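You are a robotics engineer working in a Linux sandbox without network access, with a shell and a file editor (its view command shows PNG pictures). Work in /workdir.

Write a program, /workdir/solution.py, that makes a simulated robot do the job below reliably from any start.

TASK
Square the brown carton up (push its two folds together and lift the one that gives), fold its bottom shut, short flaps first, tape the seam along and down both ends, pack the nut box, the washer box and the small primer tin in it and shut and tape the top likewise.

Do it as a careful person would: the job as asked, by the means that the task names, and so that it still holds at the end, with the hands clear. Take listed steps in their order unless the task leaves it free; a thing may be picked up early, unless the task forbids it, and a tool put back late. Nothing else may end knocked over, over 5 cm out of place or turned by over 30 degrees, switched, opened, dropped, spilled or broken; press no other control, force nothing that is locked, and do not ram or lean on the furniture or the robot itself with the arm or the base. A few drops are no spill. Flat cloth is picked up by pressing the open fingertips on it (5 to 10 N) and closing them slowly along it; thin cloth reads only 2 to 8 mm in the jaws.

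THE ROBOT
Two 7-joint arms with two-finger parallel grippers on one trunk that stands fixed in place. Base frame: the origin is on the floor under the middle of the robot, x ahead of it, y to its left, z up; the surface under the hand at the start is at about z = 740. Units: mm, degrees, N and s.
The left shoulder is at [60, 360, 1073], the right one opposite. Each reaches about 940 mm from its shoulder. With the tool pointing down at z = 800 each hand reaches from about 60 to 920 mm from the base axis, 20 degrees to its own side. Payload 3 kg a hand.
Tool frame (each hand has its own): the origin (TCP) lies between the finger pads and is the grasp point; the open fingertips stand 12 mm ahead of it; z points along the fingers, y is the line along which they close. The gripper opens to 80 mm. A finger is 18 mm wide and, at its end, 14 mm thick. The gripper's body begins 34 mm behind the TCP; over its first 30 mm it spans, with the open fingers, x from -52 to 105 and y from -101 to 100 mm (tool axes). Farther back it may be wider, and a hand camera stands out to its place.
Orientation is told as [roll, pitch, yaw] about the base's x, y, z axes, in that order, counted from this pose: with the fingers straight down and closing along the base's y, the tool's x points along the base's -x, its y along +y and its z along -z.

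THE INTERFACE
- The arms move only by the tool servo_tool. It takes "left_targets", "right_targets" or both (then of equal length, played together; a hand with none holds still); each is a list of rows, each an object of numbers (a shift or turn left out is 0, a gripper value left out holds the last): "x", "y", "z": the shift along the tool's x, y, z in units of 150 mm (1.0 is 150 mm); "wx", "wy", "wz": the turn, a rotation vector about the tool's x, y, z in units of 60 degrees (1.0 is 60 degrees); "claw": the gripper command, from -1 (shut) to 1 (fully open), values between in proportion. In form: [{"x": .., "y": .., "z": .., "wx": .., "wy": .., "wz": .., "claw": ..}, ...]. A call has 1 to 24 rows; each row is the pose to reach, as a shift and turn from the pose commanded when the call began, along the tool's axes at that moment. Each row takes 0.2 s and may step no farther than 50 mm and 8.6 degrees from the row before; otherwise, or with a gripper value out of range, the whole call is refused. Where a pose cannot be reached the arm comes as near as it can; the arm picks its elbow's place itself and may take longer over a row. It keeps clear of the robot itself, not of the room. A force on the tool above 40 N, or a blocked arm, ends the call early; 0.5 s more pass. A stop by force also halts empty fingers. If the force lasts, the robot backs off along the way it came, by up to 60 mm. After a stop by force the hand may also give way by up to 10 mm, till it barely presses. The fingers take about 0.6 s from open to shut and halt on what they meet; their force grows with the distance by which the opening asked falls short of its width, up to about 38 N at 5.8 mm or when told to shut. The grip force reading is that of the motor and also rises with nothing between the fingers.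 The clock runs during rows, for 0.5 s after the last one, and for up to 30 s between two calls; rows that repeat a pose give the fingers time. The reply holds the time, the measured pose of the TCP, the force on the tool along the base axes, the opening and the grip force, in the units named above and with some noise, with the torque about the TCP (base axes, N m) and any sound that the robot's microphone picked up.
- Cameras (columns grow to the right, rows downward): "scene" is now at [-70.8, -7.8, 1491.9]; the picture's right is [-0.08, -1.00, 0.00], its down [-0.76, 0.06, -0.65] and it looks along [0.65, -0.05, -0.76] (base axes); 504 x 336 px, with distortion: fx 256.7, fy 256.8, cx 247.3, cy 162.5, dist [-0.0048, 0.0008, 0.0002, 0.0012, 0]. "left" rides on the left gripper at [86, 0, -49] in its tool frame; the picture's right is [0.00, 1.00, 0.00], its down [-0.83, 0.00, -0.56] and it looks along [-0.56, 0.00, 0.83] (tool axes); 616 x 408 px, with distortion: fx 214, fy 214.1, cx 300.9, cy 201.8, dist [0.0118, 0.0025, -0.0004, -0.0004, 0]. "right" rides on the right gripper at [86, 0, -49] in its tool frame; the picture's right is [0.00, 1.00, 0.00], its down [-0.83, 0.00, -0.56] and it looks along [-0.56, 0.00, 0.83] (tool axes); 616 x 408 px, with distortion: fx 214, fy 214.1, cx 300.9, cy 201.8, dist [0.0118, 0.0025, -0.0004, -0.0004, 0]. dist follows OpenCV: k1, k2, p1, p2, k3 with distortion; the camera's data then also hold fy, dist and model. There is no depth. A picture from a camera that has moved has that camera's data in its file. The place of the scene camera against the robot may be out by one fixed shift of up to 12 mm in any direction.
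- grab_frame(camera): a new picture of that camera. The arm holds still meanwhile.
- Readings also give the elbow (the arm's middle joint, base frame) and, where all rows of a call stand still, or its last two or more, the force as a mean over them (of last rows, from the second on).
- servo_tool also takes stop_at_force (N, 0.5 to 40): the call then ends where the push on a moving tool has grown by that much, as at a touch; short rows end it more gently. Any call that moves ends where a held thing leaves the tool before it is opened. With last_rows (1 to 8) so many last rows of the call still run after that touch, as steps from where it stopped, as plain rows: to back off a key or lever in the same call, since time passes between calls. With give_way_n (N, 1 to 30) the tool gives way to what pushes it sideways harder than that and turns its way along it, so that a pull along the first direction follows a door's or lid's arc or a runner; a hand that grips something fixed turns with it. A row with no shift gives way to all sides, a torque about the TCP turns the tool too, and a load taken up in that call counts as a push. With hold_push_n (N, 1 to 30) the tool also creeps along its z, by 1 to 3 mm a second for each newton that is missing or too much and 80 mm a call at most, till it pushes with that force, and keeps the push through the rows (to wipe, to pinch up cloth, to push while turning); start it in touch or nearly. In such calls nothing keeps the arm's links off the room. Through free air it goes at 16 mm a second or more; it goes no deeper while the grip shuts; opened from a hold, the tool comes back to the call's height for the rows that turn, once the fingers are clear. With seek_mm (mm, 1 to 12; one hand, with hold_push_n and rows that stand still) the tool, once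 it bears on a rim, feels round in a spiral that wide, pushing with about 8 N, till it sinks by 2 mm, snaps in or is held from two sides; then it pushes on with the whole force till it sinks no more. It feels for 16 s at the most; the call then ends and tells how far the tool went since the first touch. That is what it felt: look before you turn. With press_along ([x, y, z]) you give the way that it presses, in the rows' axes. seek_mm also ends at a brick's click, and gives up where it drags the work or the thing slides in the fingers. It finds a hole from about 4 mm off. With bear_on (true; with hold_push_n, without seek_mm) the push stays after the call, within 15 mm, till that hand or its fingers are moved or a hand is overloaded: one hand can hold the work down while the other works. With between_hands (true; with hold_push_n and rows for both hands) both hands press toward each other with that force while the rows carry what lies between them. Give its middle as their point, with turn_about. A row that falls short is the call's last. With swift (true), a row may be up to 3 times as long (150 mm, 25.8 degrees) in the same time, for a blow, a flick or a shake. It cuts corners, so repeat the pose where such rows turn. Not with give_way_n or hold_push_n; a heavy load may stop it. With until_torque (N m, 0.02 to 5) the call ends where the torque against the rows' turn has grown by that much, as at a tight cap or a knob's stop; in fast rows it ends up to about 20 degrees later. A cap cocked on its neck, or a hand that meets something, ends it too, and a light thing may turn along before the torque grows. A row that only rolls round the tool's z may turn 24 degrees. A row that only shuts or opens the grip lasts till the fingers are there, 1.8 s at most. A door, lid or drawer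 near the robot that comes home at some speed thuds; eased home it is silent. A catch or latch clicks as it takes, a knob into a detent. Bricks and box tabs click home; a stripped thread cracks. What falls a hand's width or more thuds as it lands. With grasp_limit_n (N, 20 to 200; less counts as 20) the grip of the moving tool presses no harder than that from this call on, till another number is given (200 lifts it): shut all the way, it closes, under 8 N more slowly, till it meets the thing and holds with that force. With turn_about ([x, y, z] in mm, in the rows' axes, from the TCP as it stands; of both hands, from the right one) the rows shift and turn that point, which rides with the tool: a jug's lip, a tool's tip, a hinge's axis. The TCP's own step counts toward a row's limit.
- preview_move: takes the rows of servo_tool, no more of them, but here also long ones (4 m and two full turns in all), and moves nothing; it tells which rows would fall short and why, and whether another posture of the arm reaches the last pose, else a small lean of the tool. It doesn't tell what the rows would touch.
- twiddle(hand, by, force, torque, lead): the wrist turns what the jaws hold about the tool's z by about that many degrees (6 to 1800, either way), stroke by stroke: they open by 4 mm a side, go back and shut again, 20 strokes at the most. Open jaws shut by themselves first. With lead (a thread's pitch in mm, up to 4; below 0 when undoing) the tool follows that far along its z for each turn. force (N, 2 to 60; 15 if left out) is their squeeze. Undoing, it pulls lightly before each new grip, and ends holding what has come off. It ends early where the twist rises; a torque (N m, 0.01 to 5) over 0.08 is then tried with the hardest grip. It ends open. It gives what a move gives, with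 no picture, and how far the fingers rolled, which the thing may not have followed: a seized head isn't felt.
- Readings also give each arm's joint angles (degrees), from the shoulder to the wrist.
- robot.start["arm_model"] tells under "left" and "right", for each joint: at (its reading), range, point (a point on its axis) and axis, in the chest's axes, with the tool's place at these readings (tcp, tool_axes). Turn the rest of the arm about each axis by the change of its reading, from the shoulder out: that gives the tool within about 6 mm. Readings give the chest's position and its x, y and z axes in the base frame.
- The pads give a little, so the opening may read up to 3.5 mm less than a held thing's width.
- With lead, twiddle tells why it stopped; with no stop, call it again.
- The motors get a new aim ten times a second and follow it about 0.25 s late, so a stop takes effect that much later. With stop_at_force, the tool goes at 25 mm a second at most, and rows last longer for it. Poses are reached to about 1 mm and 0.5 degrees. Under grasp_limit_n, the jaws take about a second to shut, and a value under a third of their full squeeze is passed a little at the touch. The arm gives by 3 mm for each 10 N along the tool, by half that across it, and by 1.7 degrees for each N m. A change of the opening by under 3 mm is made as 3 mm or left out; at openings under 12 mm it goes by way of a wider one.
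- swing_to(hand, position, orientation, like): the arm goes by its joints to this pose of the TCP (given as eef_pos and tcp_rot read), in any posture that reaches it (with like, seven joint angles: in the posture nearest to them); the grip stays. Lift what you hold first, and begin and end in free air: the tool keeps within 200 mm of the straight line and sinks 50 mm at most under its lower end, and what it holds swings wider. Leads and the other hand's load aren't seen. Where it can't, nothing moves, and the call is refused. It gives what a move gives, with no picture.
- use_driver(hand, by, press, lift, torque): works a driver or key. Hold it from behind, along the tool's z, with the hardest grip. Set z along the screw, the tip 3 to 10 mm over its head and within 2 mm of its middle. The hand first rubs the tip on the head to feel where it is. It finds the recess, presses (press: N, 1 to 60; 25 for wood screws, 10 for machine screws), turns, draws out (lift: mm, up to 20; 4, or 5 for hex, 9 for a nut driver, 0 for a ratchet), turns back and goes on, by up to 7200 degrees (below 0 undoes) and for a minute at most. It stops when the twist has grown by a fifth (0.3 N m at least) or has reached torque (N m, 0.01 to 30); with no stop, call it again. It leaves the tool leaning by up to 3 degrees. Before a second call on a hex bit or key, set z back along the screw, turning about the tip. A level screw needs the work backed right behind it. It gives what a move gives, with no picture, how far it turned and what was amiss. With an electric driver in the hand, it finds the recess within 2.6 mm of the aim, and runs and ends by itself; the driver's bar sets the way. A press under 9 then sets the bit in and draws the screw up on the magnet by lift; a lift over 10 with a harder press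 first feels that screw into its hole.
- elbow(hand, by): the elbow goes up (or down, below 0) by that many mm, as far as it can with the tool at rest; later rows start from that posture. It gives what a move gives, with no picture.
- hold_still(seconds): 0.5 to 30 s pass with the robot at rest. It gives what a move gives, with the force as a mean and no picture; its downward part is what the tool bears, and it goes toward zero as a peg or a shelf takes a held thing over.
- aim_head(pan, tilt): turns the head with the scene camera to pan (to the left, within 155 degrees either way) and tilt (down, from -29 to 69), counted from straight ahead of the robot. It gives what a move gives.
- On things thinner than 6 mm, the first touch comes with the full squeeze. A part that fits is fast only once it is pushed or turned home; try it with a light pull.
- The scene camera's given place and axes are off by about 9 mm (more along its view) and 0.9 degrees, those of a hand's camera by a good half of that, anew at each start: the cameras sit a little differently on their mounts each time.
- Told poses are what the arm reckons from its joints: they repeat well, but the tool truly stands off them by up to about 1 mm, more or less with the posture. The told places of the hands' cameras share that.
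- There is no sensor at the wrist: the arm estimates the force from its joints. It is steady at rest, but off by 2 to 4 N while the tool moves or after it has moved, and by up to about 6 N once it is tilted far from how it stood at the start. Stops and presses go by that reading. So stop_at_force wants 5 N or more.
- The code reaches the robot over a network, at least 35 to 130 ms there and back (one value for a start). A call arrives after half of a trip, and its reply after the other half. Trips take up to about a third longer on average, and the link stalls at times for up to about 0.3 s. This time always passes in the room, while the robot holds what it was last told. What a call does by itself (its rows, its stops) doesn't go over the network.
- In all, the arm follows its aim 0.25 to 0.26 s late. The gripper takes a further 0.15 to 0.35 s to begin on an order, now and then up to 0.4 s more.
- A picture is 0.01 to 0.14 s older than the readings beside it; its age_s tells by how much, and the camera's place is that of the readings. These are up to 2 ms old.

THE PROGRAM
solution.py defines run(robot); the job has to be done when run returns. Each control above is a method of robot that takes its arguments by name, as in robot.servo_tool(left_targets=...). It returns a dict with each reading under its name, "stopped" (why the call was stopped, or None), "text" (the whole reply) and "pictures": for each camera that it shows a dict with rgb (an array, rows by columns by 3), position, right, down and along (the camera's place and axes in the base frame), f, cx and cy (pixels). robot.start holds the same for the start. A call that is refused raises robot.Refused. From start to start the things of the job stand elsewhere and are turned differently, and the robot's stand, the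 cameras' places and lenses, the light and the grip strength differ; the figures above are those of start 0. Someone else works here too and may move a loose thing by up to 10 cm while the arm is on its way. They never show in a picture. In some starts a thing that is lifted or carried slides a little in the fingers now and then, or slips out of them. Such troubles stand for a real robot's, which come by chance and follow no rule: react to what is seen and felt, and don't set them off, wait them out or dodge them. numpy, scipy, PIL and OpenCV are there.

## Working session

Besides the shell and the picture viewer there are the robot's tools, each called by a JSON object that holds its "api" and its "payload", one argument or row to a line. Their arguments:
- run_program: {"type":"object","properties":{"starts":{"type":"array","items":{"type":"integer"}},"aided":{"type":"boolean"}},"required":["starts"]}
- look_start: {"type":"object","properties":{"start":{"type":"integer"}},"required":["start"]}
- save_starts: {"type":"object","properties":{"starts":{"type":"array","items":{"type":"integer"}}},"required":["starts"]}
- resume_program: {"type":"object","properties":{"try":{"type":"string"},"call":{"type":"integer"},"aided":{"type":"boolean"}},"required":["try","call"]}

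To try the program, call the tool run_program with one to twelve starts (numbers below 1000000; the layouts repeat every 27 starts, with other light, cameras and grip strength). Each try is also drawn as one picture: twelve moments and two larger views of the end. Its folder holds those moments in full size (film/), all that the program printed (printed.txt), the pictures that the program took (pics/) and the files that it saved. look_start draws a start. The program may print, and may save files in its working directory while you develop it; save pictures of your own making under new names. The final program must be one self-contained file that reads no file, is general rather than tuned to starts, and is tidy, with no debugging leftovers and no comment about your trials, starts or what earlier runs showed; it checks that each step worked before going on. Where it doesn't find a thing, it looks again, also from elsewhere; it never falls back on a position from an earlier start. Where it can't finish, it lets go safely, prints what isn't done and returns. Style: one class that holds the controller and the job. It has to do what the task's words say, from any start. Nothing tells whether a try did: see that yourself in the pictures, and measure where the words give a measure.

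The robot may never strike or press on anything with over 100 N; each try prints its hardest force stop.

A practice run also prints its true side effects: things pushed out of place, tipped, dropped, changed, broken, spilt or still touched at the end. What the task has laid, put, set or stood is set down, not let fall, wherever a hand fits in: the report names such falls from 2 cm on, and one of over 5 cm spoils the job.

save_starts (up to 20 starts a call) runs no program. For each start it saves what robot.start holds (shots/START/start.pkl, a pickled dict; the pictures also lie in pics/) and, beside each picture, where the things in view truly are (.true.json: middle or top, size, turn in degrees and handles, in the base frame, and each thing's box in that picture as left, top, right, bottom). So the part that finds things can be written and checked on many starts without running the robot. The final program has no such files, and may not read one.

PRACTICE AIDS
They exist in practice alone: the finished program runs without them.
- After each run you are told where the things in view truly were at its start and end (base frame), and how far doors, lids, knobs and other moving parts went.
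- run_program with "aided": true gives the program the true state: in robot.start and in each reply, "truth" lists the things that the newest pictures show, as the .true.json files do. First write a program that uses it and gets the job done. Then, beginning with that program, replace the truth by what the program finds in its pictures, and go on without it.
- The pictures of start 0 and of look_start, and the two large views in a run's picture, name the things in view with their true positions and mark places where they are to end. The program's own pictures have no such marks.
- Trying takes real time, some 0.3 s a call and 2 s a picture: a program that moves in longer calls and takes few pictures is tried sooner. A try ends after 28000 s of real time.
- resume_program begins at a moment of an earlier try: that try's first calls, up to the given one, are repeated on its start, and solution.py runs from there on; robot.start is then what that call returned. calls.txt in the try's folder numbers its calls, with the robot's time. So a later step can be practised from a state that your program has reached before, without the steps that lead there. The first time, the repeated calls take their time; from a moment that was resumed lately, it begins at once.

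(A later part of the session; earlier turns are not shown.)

View /workdir/pics/a.png

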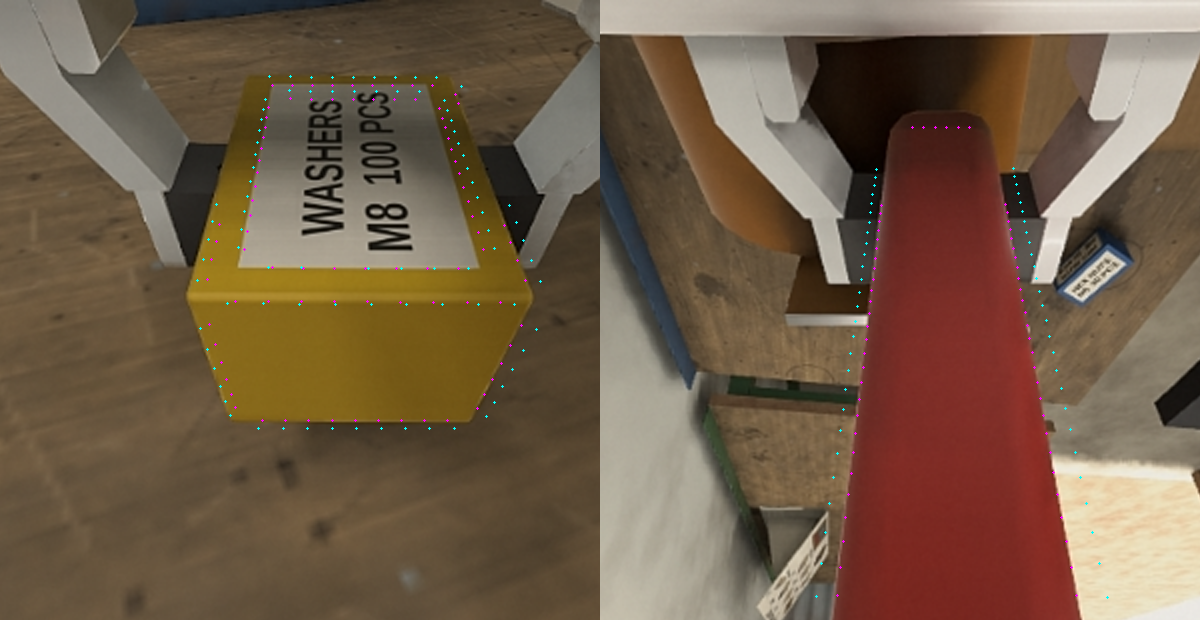

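```bash
cd /workdir; wc -l src/*.py dev/*.py; cat src/a_head.py src/b_motion.py
```

```text
   169 src/a_head.py
   199 src/b_motion.py
   357 src/c_vision.py
   573 src/d_job.py
    14 dev/aik.py
   174 dev/base.py
    32 dev/e1.py
    20 dev/e10.py
    18 dev/e11.py
    18 dev/e2.py
    15 dev/e3.py
    33 dev/e4.py
    26 dev/e5.py
    31 dev/e6.py
    31 dev/e7.py
    24 dev/e8.py
    29 dev/e9.py
    12 dev/ed.py
    85 dev/harness.py
    50 dev/ik.py
    17 dev/k1.py
    12 dev/k2.py
    11 dev/k3.py
    13 dev/k4.py
    29 dev/lay.py
   199 dev/lib2.py
    89 dev/mock.py
    49 dev/off.py
    68 dev/p1.py
    11 dev/p10.py
    11 dev/p11.py
    14 dev/p12.py
     4 dev/p2.py
     4 dev/p3.py
    16 dev/p4.py
    15 dev/p5.py
    14 dev/p6.py
    15 dev/p7.py
    12 dev/p8.py
     7 dev/p9.py
    15 dev/pv.py
    19 dev/sheet.py
    51 dev/t_preview.py
    18 dev/t_survey.py
    30 dev/vis.py
  2653 total
"""Erect a flat carton, tape its bottom, pack three things in it, shut and tape its top.

Lengths are in mm and angles in degrees. A pose is (position, axes) in the base frame.
The carton's axes are u (along its long walls), d (across them, level) and Z (up).
"""
from functools import cache
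from itertools import combinations, product

import cv2
import numpy as np
from scipy.ndimage import gaussian_filter1d
from scipy.optimize import least_squares
from scipy.spatial.transform import Rotation

X, Y, Z = np.eye(3)
SIDES = {"left": 1, "right": -1}
DOWN = np.diag([-1.0, 1.0, -1.0])
TABLE = 740.0

# The robot: fingertip, wrist, usable span from shoulder to wrist, and the hand as boxes.
TIP, WRIST_BACK, WRIST_ASIDE, SPAN = 12.4, 207.0, 88.0, (265.0, 706.0)
HAND_BOXES = [((-22, -102, -118), (22, 102, -35)), ((-52, -22, -80), (-20, 22, -44)),
              ((20, -22, -72), (105, 22, -45)), ((-50, -50, -260), (50, 50, -118))]

# The carton: inner half sizes, board, flap, and the hinges' distance from the walls' middle.
HALF_LONG, HALF_WIDE, BOARD, FLAP = 120.0, 85.0, 3.3, 86.5
LONG_HINGE, SHORT_HINGE = 50.5, 47.0
END, LID = HALF_LONG + BOARD, LONG_HINGE + BOARD / 2
MIDDLE = {"lying": HALF_WIDE + BOARD, "bottom up": 136.5, "upright": LID}
RACK, SHORT_FLAPS, FRONT, BACK = 3, [5, 7], 4, 6
FLAT = 2.0

# The loose things: sizes, and places on the gun counted from the middle of its underside.
NUTS, WASHERS, TIN, GUN = "nut box", "washer box", "small primer tin", "tape gun"
GOODS = (NUTS, WASHERS, TIN)
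SIZES = {NUTS: (85, 52, 38), WASHERS: (75, 48, 32), TIN: (54, 54, 40), GUN: (307, 125, 58)}
GUN_BOXES = [((-153, -29, 0), (-16, -7, 50)), ((-16, -50, 0), (91, 63, 58)),
             ((91, -63, 0), (154, 0, 58))]
GUN_GRIP, ROLLER = np.array([-38.0, -18.0, 29.0]), np.array([141.5, -50.5, 29.0])
ROLLER_RADIUS, TAB = 12.0, 60.0
LEAFLET, LANE_EDGE = (430, 270), 85.0

# The part of the room that is mapped from above: its corner, cell size and cell counts.
MAP_CORNER, CELL, MAP_SHAPE = np.array([200.0, -950.0]), 2.0, (475, 725)
MAP_GRID = (np.indices(MAP_SHAPE).reshape(2, -1).T * CELL + MAP_CORNER) @ np.eye(2, 3) + TABLE * Z

# Colours as log(red / green) and log(green / blue), counted from the colour of the table.
COLOURS = {"brown": (0, 0), "grey": (-0.14, -0.19), "blue": (-0.48, -0.58), "green": (-0.45, 0.06),
           "yellow": (0.02, 0.66), "red": (0.7, -0.14), "orange": (0.2, 0.42)}
LAYERS = [*COLOURS, "dark", "plain"]

# Pixels beside a stroke in which its edge is sought, and the least scores that count as found.
OFFSETS = np.linspace(-50, 50, 201)
MATCH, CLEAR, SURE = 0.4, 0.1, 0.16

# Where the left and the right hand stop to look over the table: y, and the camera's heading.
SURVEY = [((330, 90), (-660, 270)), ((110, 90), (-400, 270)),
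          ((20, 235), (-300, 100)), ((200, 250), (-500, 90))]

# How things look from above: the height and yaws to search, and rectangles for each layer.
PATTERNS = {
    "flat carton": (11, range(-176, 0, 3), [
        ("dark", [((50, 55), (50, 130))]), ("dark", [((50, -130), (50, -55))]),
        ("dark", [((115, 5), (225, 28))]),
        ("plain", [((-110, -125), (35, 125)), ((65, -125), (280, -30)), ((65, 40), (280, 125))])]),
    "leaflet": (0, range(-30, 31, 2), [
        ("grey", [((2, -208), (24, 208))]),
        ("brown", [((-24, -208), (-2, 208)), ((-4, -250), (10, -220)), ((-4, 220), (10, 250))])]),
    NUTS: (38, range(0, 180, 10), [
        ("grey", [((-30, -17), (30, 17))]), ("blue", [((38, -22), (38, 22)), ((-38, 23), (38, 23))]),
        ("blue", [((-38, -22), (-38, 22)), ((-38, -23), (38, -23))])]),
    WASHERS: (32, range(0, 180, 10), [
        ("grey", [((-26, -15), (26, 15))]), ("yellow", [((34, -20), (34, 20)), ((-34, 21), (34, 21))]),
        ("yellow", [((-34, -20), (-34, 20)), ((-34, -21), (34, -21))])]),
    TIN: (40, [0], [
        ("green", [((-13, -13), (13, 13))]),
        ("grey", [((24, -8), (24, 8)), ((-24, -8), (-24, 8)), ((-8, 24), (8, 24)), ((-8, -24), (8, -24))])]),
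    GUN: (52, range(-180, 180, 4), [
        ("red", [((14, -15), (62, 33))]), ("red", [((-148, -26), (-28, -10))]),
        ("orange", [((83, -6), (83, 24)), ((-8, -6), (-8, 24)), ((23, 55), (53, 55)), ((23, -37), (53, -37))])]),
}


def unit(v):
    return v / np.linalg.norm(v, axis=-1, keepdims=True)


def cos(angle):
    return np.cos(np.radians(angle))


def sin(angle):
    return np.sin(np.radians(angle))


def rot(axis, angle):
    return Rotation.from_rotvec(axis * angle, degrees=True).as_matrix()


def frame(z, x):
    """Tool axes with the fingers along z and the camera on the side of x."""
    x = unit(x - z * (x @ z))
    return np.column_stack([x, np.cross(z, x), z])


def placed(pose, points):
    return pose[0] + np.asarray(points, float) @ pose[1].T


def box_points(boxes, pitch=15.0):
    """Points that fill boxes given by their two far corners."""
    grids = [np.meshgrid(*[np.linspace(a, b, 2 + int(abs(b - a) / pitch)) for a, b in zip(*box)])
             for box in boxes]
    return np.vstack([np.stack(grid, -1).reshape(-1, len(grid)) for grid in grids])


@cache
def box_edges(box, pitch):
    """Short strokes, as pairs of points, along the edges of a box."""
    strokes = []
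    for axis, (low, high) in enumerate(zip(*box)):
        stations = [set(ends) for ends in zip(*box)]
        stations[axis] = np.linspace(low, high, 2 + int((high - low) / pitch))[1:-1]
        strokes += [(point, point + np.eye(3)[axis]) for point in product(*stations)]
    return np.array(strokes)


def ring(centre, radius):
    """Short strokes along a level circle."""
    angles = np.arange(0, 360, 10)[:, None] + np.array([0, 1])
    return centre + radius * np.stack([cos(angles), sin(angles), 0 * angles], -1)


def standing(x, y, yaw):
    """The pose of a thing that stands on the table."""
    return np.array([x, y, TABLE]), rot(Z, yaw)


def cells(points):
    """Rows and columns of the map under these points."""
    index = np.rint((points[..., :2] - MAP_CORNER) / CELL).astype(int)
    return tuple(np.moveaxis(np.clip(index, 0, np.array(MAP_SHAPE) - 1), -1, 0))


class CartonPacker:
    """Moves the arms, finds things in the pictures and does the job step by step."""

    def __init__(self, robot):
        self.robot = robot
        self.readings = robot.start
        self.arms = robot.start["arm_model"]
        self.chest = np.array(robot.start["chest position"], float)
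        self.aim = {hand: self.pose(hand) for hand in SIDES}
        self.heard = ""
        self.mounts = {hand: np.zeros(6) for hand in SIDES}
        self.table_colour = {}
        self.views = []
        self.random = np.random.default_rng(0)
        self.backdrop = np.full(MAP_SHAPE, TABLE, np.float32)
        self.table_edge = None
        self.on_table = None
        self.things = {}    # name: pose of each thing that lies loose on the table
        self.sizes = dict(SIZES)
        self.held = {}      # hand: (name, pose in the tool's axes)
        self.packed = set()
        self.stance = "lying"
        self.carton = None  # x, y, yaw, corner angle, then front, right, back and left flap
        self.gun_home = None

    # ------------------------------------------------------------------ arms

    def pose(self, hand):
        turn = Rotation.from_euler("xyz", self.readings[hand + "_tcp_rot"], degrees=True)
        return np.array(self.readings[hand + "_eef_pos"], float), turn.as_matrix() @ DOWN

    def force(self, hand):
        return np.array(self.readings[hand + "_contact_force"], float)

    def row(self, hand, pose, opening):
        origin, axes = self.aim[hand]
        turn = Rotation.from_matrix(axes.T @ pose[1]).as_rotvec(degrees=True)
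        values = [*((pose[0] - origin) @ axes / 150), *(turn / 60)]
        if opening is not None:
            values.append(opening / 40 - 1)
        return dict(zip(("x", "y", "z", "wx", "wy", "wz", "claw"), map(float, values)))

    def move(self, ways, step=40.0, opening=None, **options):
        """Lead the hands together through their lists of poses, by at most `step` a row."""
        fine = {hand: [self.aim[hand]] for hand in ways}
        for goals in zip(*ways.values()):
            legs = [(way, way[-1], goal[0] - way[-1][0],
                     Rotation.from_matrix(way[-1][1].T @ goal[1]).as_rotvec(degrees=True))
                    for way, goal in zip(fine.values(), goals)]
            count = 1 + int(max(max(np.linalg.norm(shift) / step, np.linalg.norm(turn) / 8.4)
                                for _, _, shift, turn in legs))
            for way, (origin, axes), shift, turn in legs:
                way += [(origin + k * shift, axes @ rot(turn, k))
                        for k in np.arange(1, count + 1) / count]
        self.heard = ""
        for first in range(1, max(map(len, fine.values())), 20):
            part = {hand: way[first:first + 20] for hand, way in fine.items()}
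            rows = {hand + "_targets": [self.row(hand, pose, opening) for pose in way]
                    for hand, way in part.items()}
            self.readings = self.robot.servo_tool(**rows, **options)
            self.review({hand: way[-1] for hand, way in part.items()}, "stop_at_force" in options)
            if self.readings["stopped"]:
                break

    def review(self, goals, touch_expected):
        """Note sounds, lost loads and the hands' new aims; raise if the call went wrong."""
        text, stopped = self.readings["text"], self.readings["stopped"]
        self.heard += "".join(line for line in text.splitlines() if line.startswith("heard"))
        lost = [self.held.pop(hand)[0] for hand in list(self.held)
                if self.readings[hand + "_opening"] < 12
                or (hand in goals and "left the tool" in (stopped or ""))]
        missed = False
        for hand, goal in goals.items():
            place, axes = self.pose(hand)
            miss = np.linalg.norm(place - goal[0]) + 100 * np.abs(axes - goal[1]).max()
            short = f"{hand} hand out of reach" in text
            self.aim[hand] = (place, axes) if stopped or (short and miss > 3) else goal
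            missed |= short and miss > 15
        if lost:
            raise RuntimeError(f"the {lost[0]} slipped out of the fingers")
        if missed or (stopped and not touch_expected):
            raise RuntimeError(stopped or "a pose was out of reach")

    def shift(self, hand, by, **options):
        self.move({hand: [(self.aim[hand][0] + by, self.aim[hand][1])]}, **options)

    def grip(self, hand, opening, squeeze=200):
        self.move({hand: [self.aim[hand]] * 2}, opening=opening, grasp_limit_n=squeeze)
        return self.readings[hand + "_opening"]

    def forward(self, hand, joints):
        """The tool's pose and the joints' points and axes at these joint angles."""
        arm, turn, shift, points, axes = self.arms[hand], np.eye(3), self.chest, [], []
        for axis, point, angle in zip(arm["axis"], arm["point"], np.radians(joints - arm["at"])):
            points.append(turn @ point + shift)
            axes.append(turn @ axis)
            turn = turn @ cv2.Rodrigues(np.array(axis) * angle)[0]
            shift = points[-1] - turn @ point
        tool = turn @ np.transpose(arm["tool_axes"])
        return turn @ arm["tcp"] + shift, tool, np.array(points), np.array(axes)

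    def posture(self, hand, pose):
        """Joint angles for a pose, with the elbow up and the joints far from their ends."""
        arm, found = self.arms[hand], []
        low, high = np.transpose(arm["range"])
        wrist, sense = pose[0] - WRIST_BACK * pose[1][:, 2] - arm["point"][0], arm["axis"][0][2]
        for forearm in (0, 110, -110):
            bearing = sense * np.degrees(np.arctan2(wrist[1], wrist[0]))
            joints = np.array([bearing, 20, 0, 110, forearm, 70, -45])
            tool = self.forward(hand, joints)[1]
            x = Rotation.align_vectors(tool[:, 2], pose[1][:, 2])[0].apply(pose[1][:, 0]) @ tool
            joints[6] += sense * np.degrees(np.arctan2(x[1], x[0]))
            for count in range(60):
                place, tool, points, axes = self.forward(hand, joints)
                miss = np.r_[(pose[0] - place) / 300, cv2.Rodrigues(pose[1] @ tool.T)[0].ravel()]
                slope = np.vstack([np.cross(axes, place - points).T / 300, axes.T])
                inverse = slope.T @ np.linalg.inv(slope @ slope.T + 1e-3 * np.eye(6))
                used = (2 * joints - low - high) / (high - low)
                ease = -0.25 * (used ** 5 + 0.25 * np.eye(7)[2] * used) * (count < 50)
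                change = inverse @ (miss - slope @ ease) + ease
                change /= max(1.0, 4 * np.abs(change).max())
                joints = np.clip(joints + np.degrees(change), low, high)
            found.append((100 * np.linalg.norm(miss) + np.sum(used ** 6) + 0.75 * used[2] ** 2,
                          joints))
        return min(found, key=lambda pair: pair[0])[1]

    def span(self, hand, place, fingers):
        """Distance from shoulder to wrist with the TCP at `place` and the fingers that way."""
        arm = place - WRIST_BACK * fingers - self.chest - self.arms[hand]["point"][0]
        across = np.linalg.norm(np.cross(arm, fingers), axis=-1)
        return np.hypot(arm @ fingers, across - WRIST_ASIDE)

    def bulk(self, name):
        """Boxes that enclose a thing, in its own axes."""
        length, width, height = self.sizes[name]
        whole = (-length / 2, -width / 2, 0), (length / 2, width / 2, height)
        return GUN_BOXES if name == GUN else [whole]

    @staticmethod
    def hand_boxes(opening):
        half = opening / 2
        finger = np.array([((-9, half, -10), (9, half + 14, TIP)),
                           ((-10, half, -35), (10, half + 32, -14))])
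        return [*HAND_BOXES, *finger, *(finger * (1, -1, 1))]

    def relief(self, margin, without=None):
        """A map of the heights of all that stands on the table, grown sideways by `margin`."""
        solids = [placed(pose, box_points([box], 999)) for name, pose in self.things.items()
                  if name != without for box in self.bulk(name)]
        if self.carton is not None and without != "carton":
            solids.append(self.carton_shape(self.carton)[0][:, 0])
        heights = self.backdrop
        for corners in solids:
            outline = cv2.convexHull(np.int32(np.column_stack(cells(corners)[::-1])))
            block = cv2.fillConvexPoly(np.zeros_like(heights), outline, corners[:, 2].max())
            heights = np.maximum(heights, block)
        size = 1 + 2 * round(margin / CELL)
        return cv2.dilate(heights, cv2.getStructuringElement(cv2.MORPH_ELLIPSE, (size, size)))

    def travel(self, goals, opening=None):
        """Take hands to poses over whatever is in the way, turning them as the joints allow."""
        heights, plans, count = self.relief(40), {}, 2
        for hand, goal in goals.items():
            now = np.array(self.readings[hand + "_joint angles"], float)
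            plans[hand] = now, self.posture(hand, goal) - now
            tools = Rotation.from_matrix([self.forward(hand, now + k * plans[hand][1])[1]
                                          for k in np.linspace(0, 1, 9)])
            turn = 8 * np.degrees((tools[:-1].inv() * tools[1:]).magnitude()).max()
            distance = np.linalg.norm(goal[0] - self.aim[hand][0])
            count = max(count, 2 + int(max(turn / 8, distance / 40)))
        ways = {}
        for hand, (now, change) in plans.items():
            body, share = box_points(self.hand_boxes(80)), np.linspace(0, 1, count)
            if hand in self.held:
                name, in_hand = self.held[hand]
                body = np.vstack([body, placed(in_hand, box_points(self.bulk(name)))])
            (start, first), (end, last) = self.aim[hand], goals[hand]
            tools = [first, *[self.forward(hand, now + k * change)[1] for k in share[1:-1]], last]
            ways[hand] = [self.cleared(hand, start + k * (end - start), tool, body, heights)
                          for k, tool in zip(share, tools)] + [goals[hand]]
        self.move(ways, 49, opening)
        for hand in goals:
            if np.linalg.norm(self.pose(hand)[0] - self.aim[hand][0]) > 1.5:
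                self.aim[hand] = self.pose(hand)[0], self.aim[hand][1]

    def cleared(self, hand, place, tool, body, heights):
        """The pose raised till the hand clears the relief, and drawn in till it is in reach."""
        tool = frame(unit(tool[:, 2]), tool[:, 0])
        inward = unit((self.chest + self.arms[hand]["point"][0] - place) * (1, 1, 0))
        for _ in range(2):
            points = placed((place, tool), body)
            place = place + Z * max(0.0, np.max(heights[cells(points)] + 22 - points[:, 2]))
            for _ in range(4):
                place = place + inward * max(0.0, self.span(hand, place, tool[:, 2]) - SPAN[1])
        return place, tool

    def best_spot(self, region, yaws, rests, needs, poses, without="carton"):
        """The x, y, yaw in a region with the most room and reach to spare for some work.

        In the axes of the spot: `rests` are points that have to be over the table, `needs`
        rectangles that have to be free, and `poses` (hand, pose) pairs to be reached.
        """
        free = (self.relief(0, without) < TABLE + 1) & self.on_table.any(0)
        room = CELL * (cv2.distanceTransform(np.uint8(free), cv2.DIST_L2, 5)
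                       - cv2.distanceTransform(np.uint8(~free), cv2.DIST_L2, 5))
        spots = box_points([region], 6) @ np.eye(2, 3)
        needs, found = box_points(needs, 20) @ np.eye(2, 3), []
        for yaw in yaws:
            turn = rot(Z, yaw)
            off_middle = np.linalg.norm(spots - spots.mean(0), axis=1) + 3 * abs(yaw - np.mean(yaws))
            spare = [room[cells(spots[:, None] + needs @ turn.T)].min(1), 50 - off_middle / 6,
                     spots[:, 0] + np.min(np.array(rests) @ turn[0, :2]) - self.table_edge]
            for hand, (place, tool) in poses:
                span = self.span(hand, spots + turn @ place, turn @ tool[:, 2])
                spare += [1.5 * (SPAN[1] - span) + 10, span - SPAN[0] + 20]
            risk = np.exp(-np.array(spare) / 12).sum(0)
            found.append((risk.min(), *spots[risk.argmin(), :2], yaw))
        return np.array(min(found)[1:])

    def park(self, *hands):
        """Take hands high up to their own sides, out of the way."""
        self.travel({hand: (np.array([520, 400 * SIDES[hand] - 100, TABLE + 330]),
                            frame(-Z, SIDES[hand] * Y - X)) for hand in hands}, 80)
```

```bash
cd /workdir; cat src/c_vision.py
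```

```text
    # ------------------------------------------------------------------ pictures

    def look(self, hand):
        """A new picture by a hand's camera, with the boxes of the hands that may block it."""
        view = dict(self.robot.grab_frame(camera=hand)["pictures"][hand], hand=hand)
        view["image"] = np.log(np.float32(view["rgb"]) + 12)
        view["hands"] = [(self.pose(side), box) for side in SIDES
                         for box in self.hand_boxes(self.readings[side + "_opening"])]
        return view

    def camera(self, view):
        mount = self.mounts[view["hand"]]
        axes = np.column_stack([view["right"], view["down"], view["along"]])
        return view["position"] + axes @ mount[:3], axes @ rot(mount[3:], 1)

    def project(self, view, points):
        origin, axes = self.camera(view)
        local = (points - origin) @ axes
        x, y = np.clip(local[:, :2] / np.maximum(local[:, 2:], 1), -3, 3).T
        square, (k1, k2, p1, p2, _) = x * x + y * y, view["dist"]
        scale = 1 + square * (k1 + k2 * square) + 2 * (p1 * y + p2 * x)
        return np.column_stack([view["cx"] + view["f"] * (x * scale + p2 * square),
                                view["cy"] + view["fy"] * (y * scale + p1 * square)])

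    def visible(self, view, points, solids=()):
        """Which points lie in the picture with no hand or other solid before them."""
        origin, pixels = self.camera(view)[0], self.project(view, points)
        seen = np.all((pixels > 3) & (pixels < np.array(view["image"].shape[1::-1]) - 4), axis=1)
        for group, margin in ((view["hands"], 4), (solids, -0.3)):
            for (place, axes), box in group:
                bounds = np.sort(box, axis=0) + [[-margin], [margin]] - (origin - place) @ axes
                near, far = bounds[:, :, None] / (axes.T @ (points[seen] - origin).T + 1e-9)
                enter, leave = np.minimum(near, far).max(0), np.maximum(near, far).min(0)
                seen[seen] = (enter < 0) | (enter > np.minimum(leave, 1))
        return seen

    def layers(self, view):
        """For each pixel: which colour it has, and whether it is near print or on a plain face."""
        if "layers" in view:
            return view["layers"]
        colour = -np.diff(view["image"]) - self.table_colour[view["hand"]]
        nearest = np.linalg.norm(colour[:, :, None] - list(COLOURS.values()), axis=3).argmin(2)
        grey = cv2.GaussianBlur(view["image"].mean(2), None, 0.8)
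        dark = cv2.dilate(cv2.morphologyEx(grey, cv2.MORPH_BLACKHAT, np.ones((9, 9))), np.ones((5, 5)))
        rough = cv2.blur(np.abs(grey - cv2.blur(grey, (9, 9))), (5, 5))
        view["layers"] = np.float32(np.dstack([
            np.eye(len(COLOURS))[nearest], np.clip(dark / 0.3, 0, 1) ** 2,
            (nearest == 0) * np.exp(-rough / np.median(rough))]))
        return view["layers"]

    def top_view(self, view, image, height):
        """An image of this view laid on the map at a height, and how steeply each cell is seen."""
        points = MAP_GRID + height * Z
        pixels = np.float32(self.project(view, points)).reshape(*MAP_SHAPE, 2)
        steepness = self.visible(view, points) * unit(self.camera(view)[0] - points)[:, 2]
        return cv2.remap(image, pixels, None, cv2.INTER_LINEAR), steepness.reshape(MAP_SHAPE)

    def mosaic(self, views, height):
        """The layers on the map, each cell from the views that look down on it most steeply."""
        total, weights = 0, 1e-7
        for view in views:
            layers, steepness = self.top_view(view, self.layers(view), height)
            weight = np.float32(steepness[:, :, None] ** 12)
            total, weights = total + weight * layers, weights + weight
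        return dict(zip(LAYERS, cv2.split(total / weights)))

    def find(self, name, views):
        """Where on the table a thing's pattern matches best: (match from 0 to 1, [x, y, yaw])."""
        height, yaws, pattern = PATTERNS[name]
        layers, found = self.mosaic(views, height), []
        for yaw in yaws:
            match = self.on_table
            for layer, rectangles in pattern:
                steps = np.rint(box_points(rectangles, CELL) @ rot(Z, -yaw)[:2, :2] / CELL).astype(int)
                reach = np.abs(steps).max()
                kernel = np.zeros((2 * reach + 1,) * 2, np.float32)
                np.add.at(kernel, tuple(steps.T + reach), 1 / len(steps))
                match = match * cv2.filter2D(layers[layer], -1, kernel, borderType=cv2.BORDER_CONSTANT)
            found.append((match.max(), *MAP_GRID[match.argmax(), :2], yaw))
        return max(found)[0] ** (1 / len(pattern)), np.array(max(found)[1:])

    def calibrate(self, views):
        """Find how the cameras truly sit, so that their views of the table's grain agree."""
        bare = self.on_table & (self.relief(12) < TABLE + 1)
        greys, masks, matches = [], [], []
        for view in views:
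            grey, steepness = self.top_view(view, view["image"].mean(2), 0)
            greys.append(np.uint8(np.clip(128 + 500 * (grey - cv2.blur(grey, (13, 13))), 0, 255)))
            masks.append(cv2.erode(np.uint8(bare & (steepness > 0.55)), np.ones((21, 21))))
        for pair in combinations(range(len(views)), 2):
            a, b = pair
            marks = cv2.goodFeaturesToTrack(greys[a], 200, 0.001, 14, mask=masks[a] & masks[b])
            if marks is None:
                continue
            found, kept, _ = cv2.calcOpticalFlowPyrLK(greys[a], greys[b], marks, None)
            back = cv2.calcOpticalFlowPyrLK(greys[b], greys[a], found, None)[0]
            good = (kept > 0) & (np.linalg.norm(back - marks, axis=2) < 0.3)
            rays = []
            for index, pixels in zip(pair, (marks[good], found[good])):
                origin, axes = self.camera(views[index])
                points = (MAP_CORNER + CELL * pixels[:, ::-1]) @ np.eye(2, 3) + TABLE * Z
                rays.append((views[index], (points - origin) @ axes))
            matches.append(rays)

        def on_table(view, rays):
            origin, axes = self.camera(view)
            rays = rays @ axes.T
            return origin[:2] + rays[:, :2] * (TABLE - origin[2]) / rays[:, 2:]

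        def misses(mounts):
            self.mounts = dict(zip(SIDES, mounts.reshape(2, 6)))
            return np.concatenate([on_table(*a) - on_table(*b) for a, b in matches]).ravel()

        mounts = np.zeros(12)
        for scale in (4, 1.5, 0.6):
            mounts = least_squares(misses, mounts, loss="cauchy", f_scale=scale).x
        self.expect(np.median(np.abs(misses(mounts))) < 1, "the pictures of the table disagree")

    # ------------------------------------------------------------------ shapes

    def carton_shape(self, carton):
        """The carton's edges as strokes, and its walls and flaps as (pose, box) pairs."""
        (origin, axes), slant = standing(*carton[:3]), HALF_WIDE * rot(Z, carton[RACK]) @ X
        if self.stance == "lying":
            axes = axes @ rot(X, 90)
            origin = origin + BOARD * Z + axes @ slant
        else:
            origin = origin + MIDDLE[self.stance] * Z
        plates = []
        for wall, middle in enumerate((-slant, HALF_LONG * X, slant, -HALF_LONG * X)):
            half, hinge = (HALF_WIDE, SHORT_HINGE) if wall % 2 else (HALF_LONG, LONG_HINGE)
            place = origin + axes @ middle
            turn = axes @ rot(Z, 180 * (wall // 2) + carton[RACK] * (wall % 2))
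            plates.append(((place, turn), ((-half, -BOARD, -hinge), (half, 0, hinge))))
            for end, angle in ((0, carton[FRONT + wall]), (180, 90 * (self.stance == "upright"))):
                facing = turn @ rot(Y, end)
                plates.append(((place + hinge * facing[:, 2], facing @ rot(X, -angle)),
                               ((3 - half, -BOARD, 0), (half - 3, 0, FLAP))))
        return np.vstack([placed(pose, box_edges(box, 12)) for pose, box in plates]), plates

    def thing_shape(self, name, pose):
        """A loose thing's edges as strokes, and the boxes that hide those at its back."""
        length, width, height = self.sizes[name]
        if name == GUN:
            box = ((-153, -29, 8), (-24, -7, 48))
            strokes = [box_edges(box, 2.5), ring((37.5, 9, 53), 53.5), ring((37.5, 9, 53), 37.5),
                       ring(ROLLER + 26 * Z, ROLLER_RADIUS)]
        elif name == TIN:
            box = ((-21, -21, 0), (21, 21, height - 2))
            strokes = [ring(height * Z, 27), ring(height * Z, 19.5), ring(0 * Z, 27)]
        else:
            box = self.bulk(name)[0]
            label = (-0.4 * length, -0.4 * width, height), (0.4 * length, 0.4 * width, height)
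            strokes = [box_edges(box, 5), box_edges(label, 5)]
        return placed(pose, np.vstack(strokes)), [(pose, box)]

    def edge_profiles(self, view, strokes):
        """How much the picture changes across each stroke, at each of OFFSETS beside it."""
        pixels = self.project(view, strokes[:, 0])
        along = unit(self.project(view, strokes[:, 1]) - pixels)
        across = along[:, ::-1] * (1, -1)
        line = pixels[:, None] + OFFSETS[:, None] * across[:, None]
        shades = np.mean([cv2.remap(view["image"], np.float32(line + k * along[:, None]), None,
                                    cv2.INTER_LINEAR, borderMode=cv2.BORDER_REPLICATE)
                          for k in (-3, -1.5, 0, 1.5, 3)], axis=0)
        slopes = np.gradient(shades, OFFSETS, axis=1)
        change = np.hypot(slopes.mean(2), 1.5 * np.linalg.norm(np.diff(slopes), axis=2))
        return change / (change + 0.06), pixels, across

    def fit(self, shape, guess, spread, views, rounds=3):
        """Vary a shape's parameters, by about `spread`, till its edges lie on those in the views.

        Gives how clearly the pictures show an edge at each stroke, and the parameters.
        """
        spread = np.array(spread, float)
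        for width in (1, 0.4, 0.15)[:rounds]:
            strokes, solids = shape(guess)
            varied = [shape(guess + step)[0][:, 0] for step in np.diag(spread / 100)]
            profiles, slopes = [], []
            for view in views:
                seen = self.visible(view, strokes[:, 0], solids)
                if seen.any():
                    profile, pixels, across = self.edge_profiles(view, strokes[seen])
                    profiles += list(profile)
                    slopes += zip(*[100 * np.sum((self.project(view, points[seen]) - pixels) * across, 1)
                                    for points in varied])
            if len(profiles) < 30:
                return np.zeros(1), guess
            profiles, slopes = np.float32(profiles), np.array(slopes) / (OFFSETS[1] - OFFSETS[0])
            rows, middle = np.arange(len(profiles)), len(OFFSETS) // 2
            mean, scatter = np.zeros(len(guess)), width ** 2 * np.eye(len(guess))
            for _ in range(12):
                tries = self.random.multivariate_normal(mean, scatter, 500)
                shifts = tries @ slopes.T
                blurred = gaussian_filter1d(profiles, max(1.0, 0.25 * shifts.std(0).mean()))
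                columns = np.clip(np.rint(shifts).astype(int) + middle, 0, 2 * middle)
                score = blurred[rows, columns].mean(1) - 5e-4 * np.sum(tries ** 2, 1)
                best = tries[np.argsort(score)[-40:]]
                mean, scatter = best.mean(0), 0.25 * scatter + 0.75 * np.cov(best.T)
            guess = guess + mean * spread
        around = profiles[:, middle - 24:middle + 25].mean(1)
        return blurred[rows, columns[score.argmax()]] - around, guess

    def share(self, colour, points, views):
        """The share of these points, as far as the carton lets them be seen, with this colour."""
        plates, marks = self.carton_shape(self.carton)[1], [0]
        for view in views:
            pixels = self.project(view, points[self.visible(view, points, plates)])
            columns, rows = np.rint(pixels).astype(int).T
            marks += list(self.layers(view)[rows, columns, LAYERS.index(colour)])
        return np.mean(marks)

    # ------------------------------------------------------------------ finding and checking

    def survey(self):
        """Look over the whole table with both hands and find all that is on it."""
        views = []
        for stops in SURVEY:
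            self.travel({hand: (np.array([560, y, TABLE + 280]), frame(-Z, rot(Z, heading) @ X))
                         for hand, (y, heading) in zip(SIDES, stops)}, 80)
            views += [self.look(hand) for hand in SIDES]
        self.map_table(views)
        for name in ("leaflet", "flat carton", *SIZES):
            match, spot = self.find(name, views)
            self.expect(match > MATCH, f"the {name} is not to be seen")
            if name == "leaflet":
                behind, aside, _ = ((MAP_GRID - standing(*spot)[0]) @ standing(*spot)[1]).T
                wedge = np.clip(2 * behind + 8, 0, LEAFLET[1]) * (np.abs(aside) < LEAFLET[0] / 2)
                self.backdrop = np.float32(TABLE + wedge).reshape(MAP_SHAPE)
                self.on_table &= self.backdrop == TABLE
            elif name == "flat carton":
                self.carton = np.r_[spot, FLAT, 0, 0, 0, 0]
            else:
                self.things[name] = standing(*spot)
        self.calibrate(views)
        self.expect(self.measure_carton(views), "the carton does not show clearly")
        for name in SIZES:
            self.expect(self.measure(name, views), f"the {name} does not show clearly")

    def map_table(self, views):
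        """Note the table's colour in each camera, and how far its top extends."""
        for hand in SIDES:
            tops = [self.top_view(view, view["image"], 0) for view in views if view["hand"] == hand]
            ahead = cells(self.pose(hand)[0])[0]
            self.table_colour[hand] = np.median(np.vstack(
                [-np.diff(image[ahead:][steepness[ahead:] > 0.75]) for image, steepness in tops]), 0)
        brown, middle = self.mosaic(views, 0)["brown"], MAP_SHAPE[1] // 2
        near = np.argmax(brown[:, middle - 250:middle + 250].mean(1) > 0.5)
        gaps = np.r_[0, np.flatnonzero(brown[near + 5:near + 150].mean(0) < 0.25), MAP_SHAPE[1]]
        self.table_edge = MAP_CORNER[0] + CELL * near
        self.on_table = np.zeros(MAP_SHAPE, bool)
        self.on_table[near:near + 340,
                      gaps[gaps < middle - 280].max():gaps[gaps > middle + 250].min()] = True

    def measure(self, name, views):
        """Find a loose thing in these views and note its pose; tell whether that worked."""
        match, spot = self.find(name, views)
        edges, spot = self.fit(lambda spot: self.thing_shape(name, standing(*spot)), spot,
                               (5, 5, 5 * (name != TIN)), views)
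        if match < MATCH or edges.mean() < CLEAR:
            return False
        self.things[name] = standing(*spot)
        return True

    def locate(self, name, hand):
        """Find a loose thing from where the hand is, or else from places round about."""
        if self.measure(name, [self.look(hand)]):
            return
        side, here = SIDES[hand], self.aim[hand][0]
        for ahead, aside, heading in ((0, 0, 180), (0, 150, 90), (-60, -120, 90), (100, 100, 200)):
            place = np.array([here[0] + ahead, here[1] + side * aside, TABLE + 250])
            self.look_from({hand: (place, frame(-Z, rot(Z, side * heading) @ X))})
            if self.measure(name, self.views):
                return
        raise RuntimeError(f"the {name} is not to be found")

    def look_from(self, poses):
        """Take pictures from these poses, or from as near to them as the hands can safely go."""
        body, heights = box_points(self.hand_boxes(80)), self.relief(40)
        self.travel({hand: self.cleared(hand, *pose, body, heights)
                     for hand, pose in poses.items()}, 80)
        self.views = [self.look(hand) for hand in poses]

    def measure_carton(self, views):
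        """Fit the carton's place, corner angle and flaps; tell whether they show clearly."""
        flat, flaps = self.carton[RACK] < 10, 10 * (self.stance != "lying")
        spread = np.array([12, 12, 4, 1 if flat else 8, *[flaps] * 4])

        def best_of(guesses, spread):
            return max((self.fit(self.carton_shape, guess, spread, views, 1) for guess in guesses),
                       key=lambda found: np.sum(found[0] - CLEAR))

        edges, carton = self.fit(self.carton_shape, self.carton, spread, views)
        if edges.mean() < SURE:
            guesses = [carton, *[self.carton + np.r_[x, y, np.zeros(6)]
                                 for x, y in product(range(-90, 91, 45), repeat=2)]]
            if self.stance == "lying":
                guesses += [np.r_[self.find("flat carton", views)[1], FLAT, np.zeros(4)],
                            *[np.r_[self.carton[:3], rack, np.zeros(4)] for rack in range(20, 130, 20)]]
            edges, carton = self.fit(self.carton_shape, best_of(guesses, 2 * spread)[1], spread, views)
        for flap in np.eye(8)[FRONT:] if flaps else ():
            other = best_of([np.where(flap, angle, carton) for angle in (5, 30, 55, 80)], 10 * flap)
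            if np.sum(other[0] - CLEAR) > np.sum(edges - CLEAR) + 4:
                edges, carton = self.fit(self.carton_shape, other[1], spread / 3, views)
        if edges.mean() > CLEAR:
            self.carton = carton
        return edges.mean() > CLEAR

    def inspect(self):
        """Look at the carton from both sides, if need be again from elsewhere."""
        points = self.carton_shape(self.carton)[0][:, 0]
        over = np.r_[points[:, :2].mean(0), max(points[:, 2].max() + 150, TABLE + 220)]
        for place in (over, over + (-110, 0, 70)):
            self.look_from({hand: (place + 160 * side * Y, rot(X, -20 * side) @ frame(-Z, side * Y))
                            for hand, side in SIDES.items()})
            if self.measure_carton(self.views):
                return
        raise RuntimeError("the carton does not show clearly")

    def confirm_carton(self):
        """Make sure, from where the hands are, that the carton has not been moved meanwhile."""
        spread = np.r_[4, 4, 1.5, np.zeros(5)]
        edges, carton = self.fit(self.carton_shape, self.carton, spread,
                                 [self.look(hand) for hand in SIDES])
        self.expect(edges.mean() > CLEAR and np.all(np.abs(carton - self.carton) <= 1.5 * spread),
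                    "the carton is not where it was seen")

    def check_hold(self, hand):
        """See whether the held thing has slid or turned between the fingers."""
        (name, (origin, axes)), (place, tool) = self.held[hand], self.pose(hand)

        def slid(ahead, deeper, turn):
            return rot(Y, turn) @ origin + (ahead, 0, deeper), rot(Y, turn) @ axes

        def shape(slide):
            return self.thing_shape(name, (place + tool @ slid(*slide)[0], tool @ slid(*slide)[1]))

        edges, slide = self.fit(shape, np.zeros(3), (4, 3, 4), [self.look(hand)])
        self.expect(edges.mean() > CLEAR, f"the {name} does not sit in the fingers as it should")
        if np.any(np.abs(slide) > (2.5, 2, 1.5)):
            self.held[hand] = name, slid(*slide)

    def seam_taped(self):
        """Whether the latest views show the long flaps shut, with tape on both all along."""
        middle = self.axes()[0]
        strips = [placed((middle, rot(Z, self.carton[2])),
                         box_points([((-112, aside, LID + 1), (112, aside, LID + 1))], 4))
                  for aside in (-7, 7)]
        return (self.carton[[FRONT, BACK]].min() > 80
                and min(self.share("orange", strip, self.views) for strip in strips) > 0.8)

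    def lies_inside(self, name):
        """Whether the thing's colour shows inside the carton, from where the left hand is."""
        inside = placed(standing(*self.carton[:3]), box_points([((-115, -82, 45), (115, 82, 45))], 3))
        colour = {NUTS: "blue", WASHERS: "yellow", TIN: "green"}[name]
        return self.share(colour, inside, [self.look("left")]) > 0.012
```

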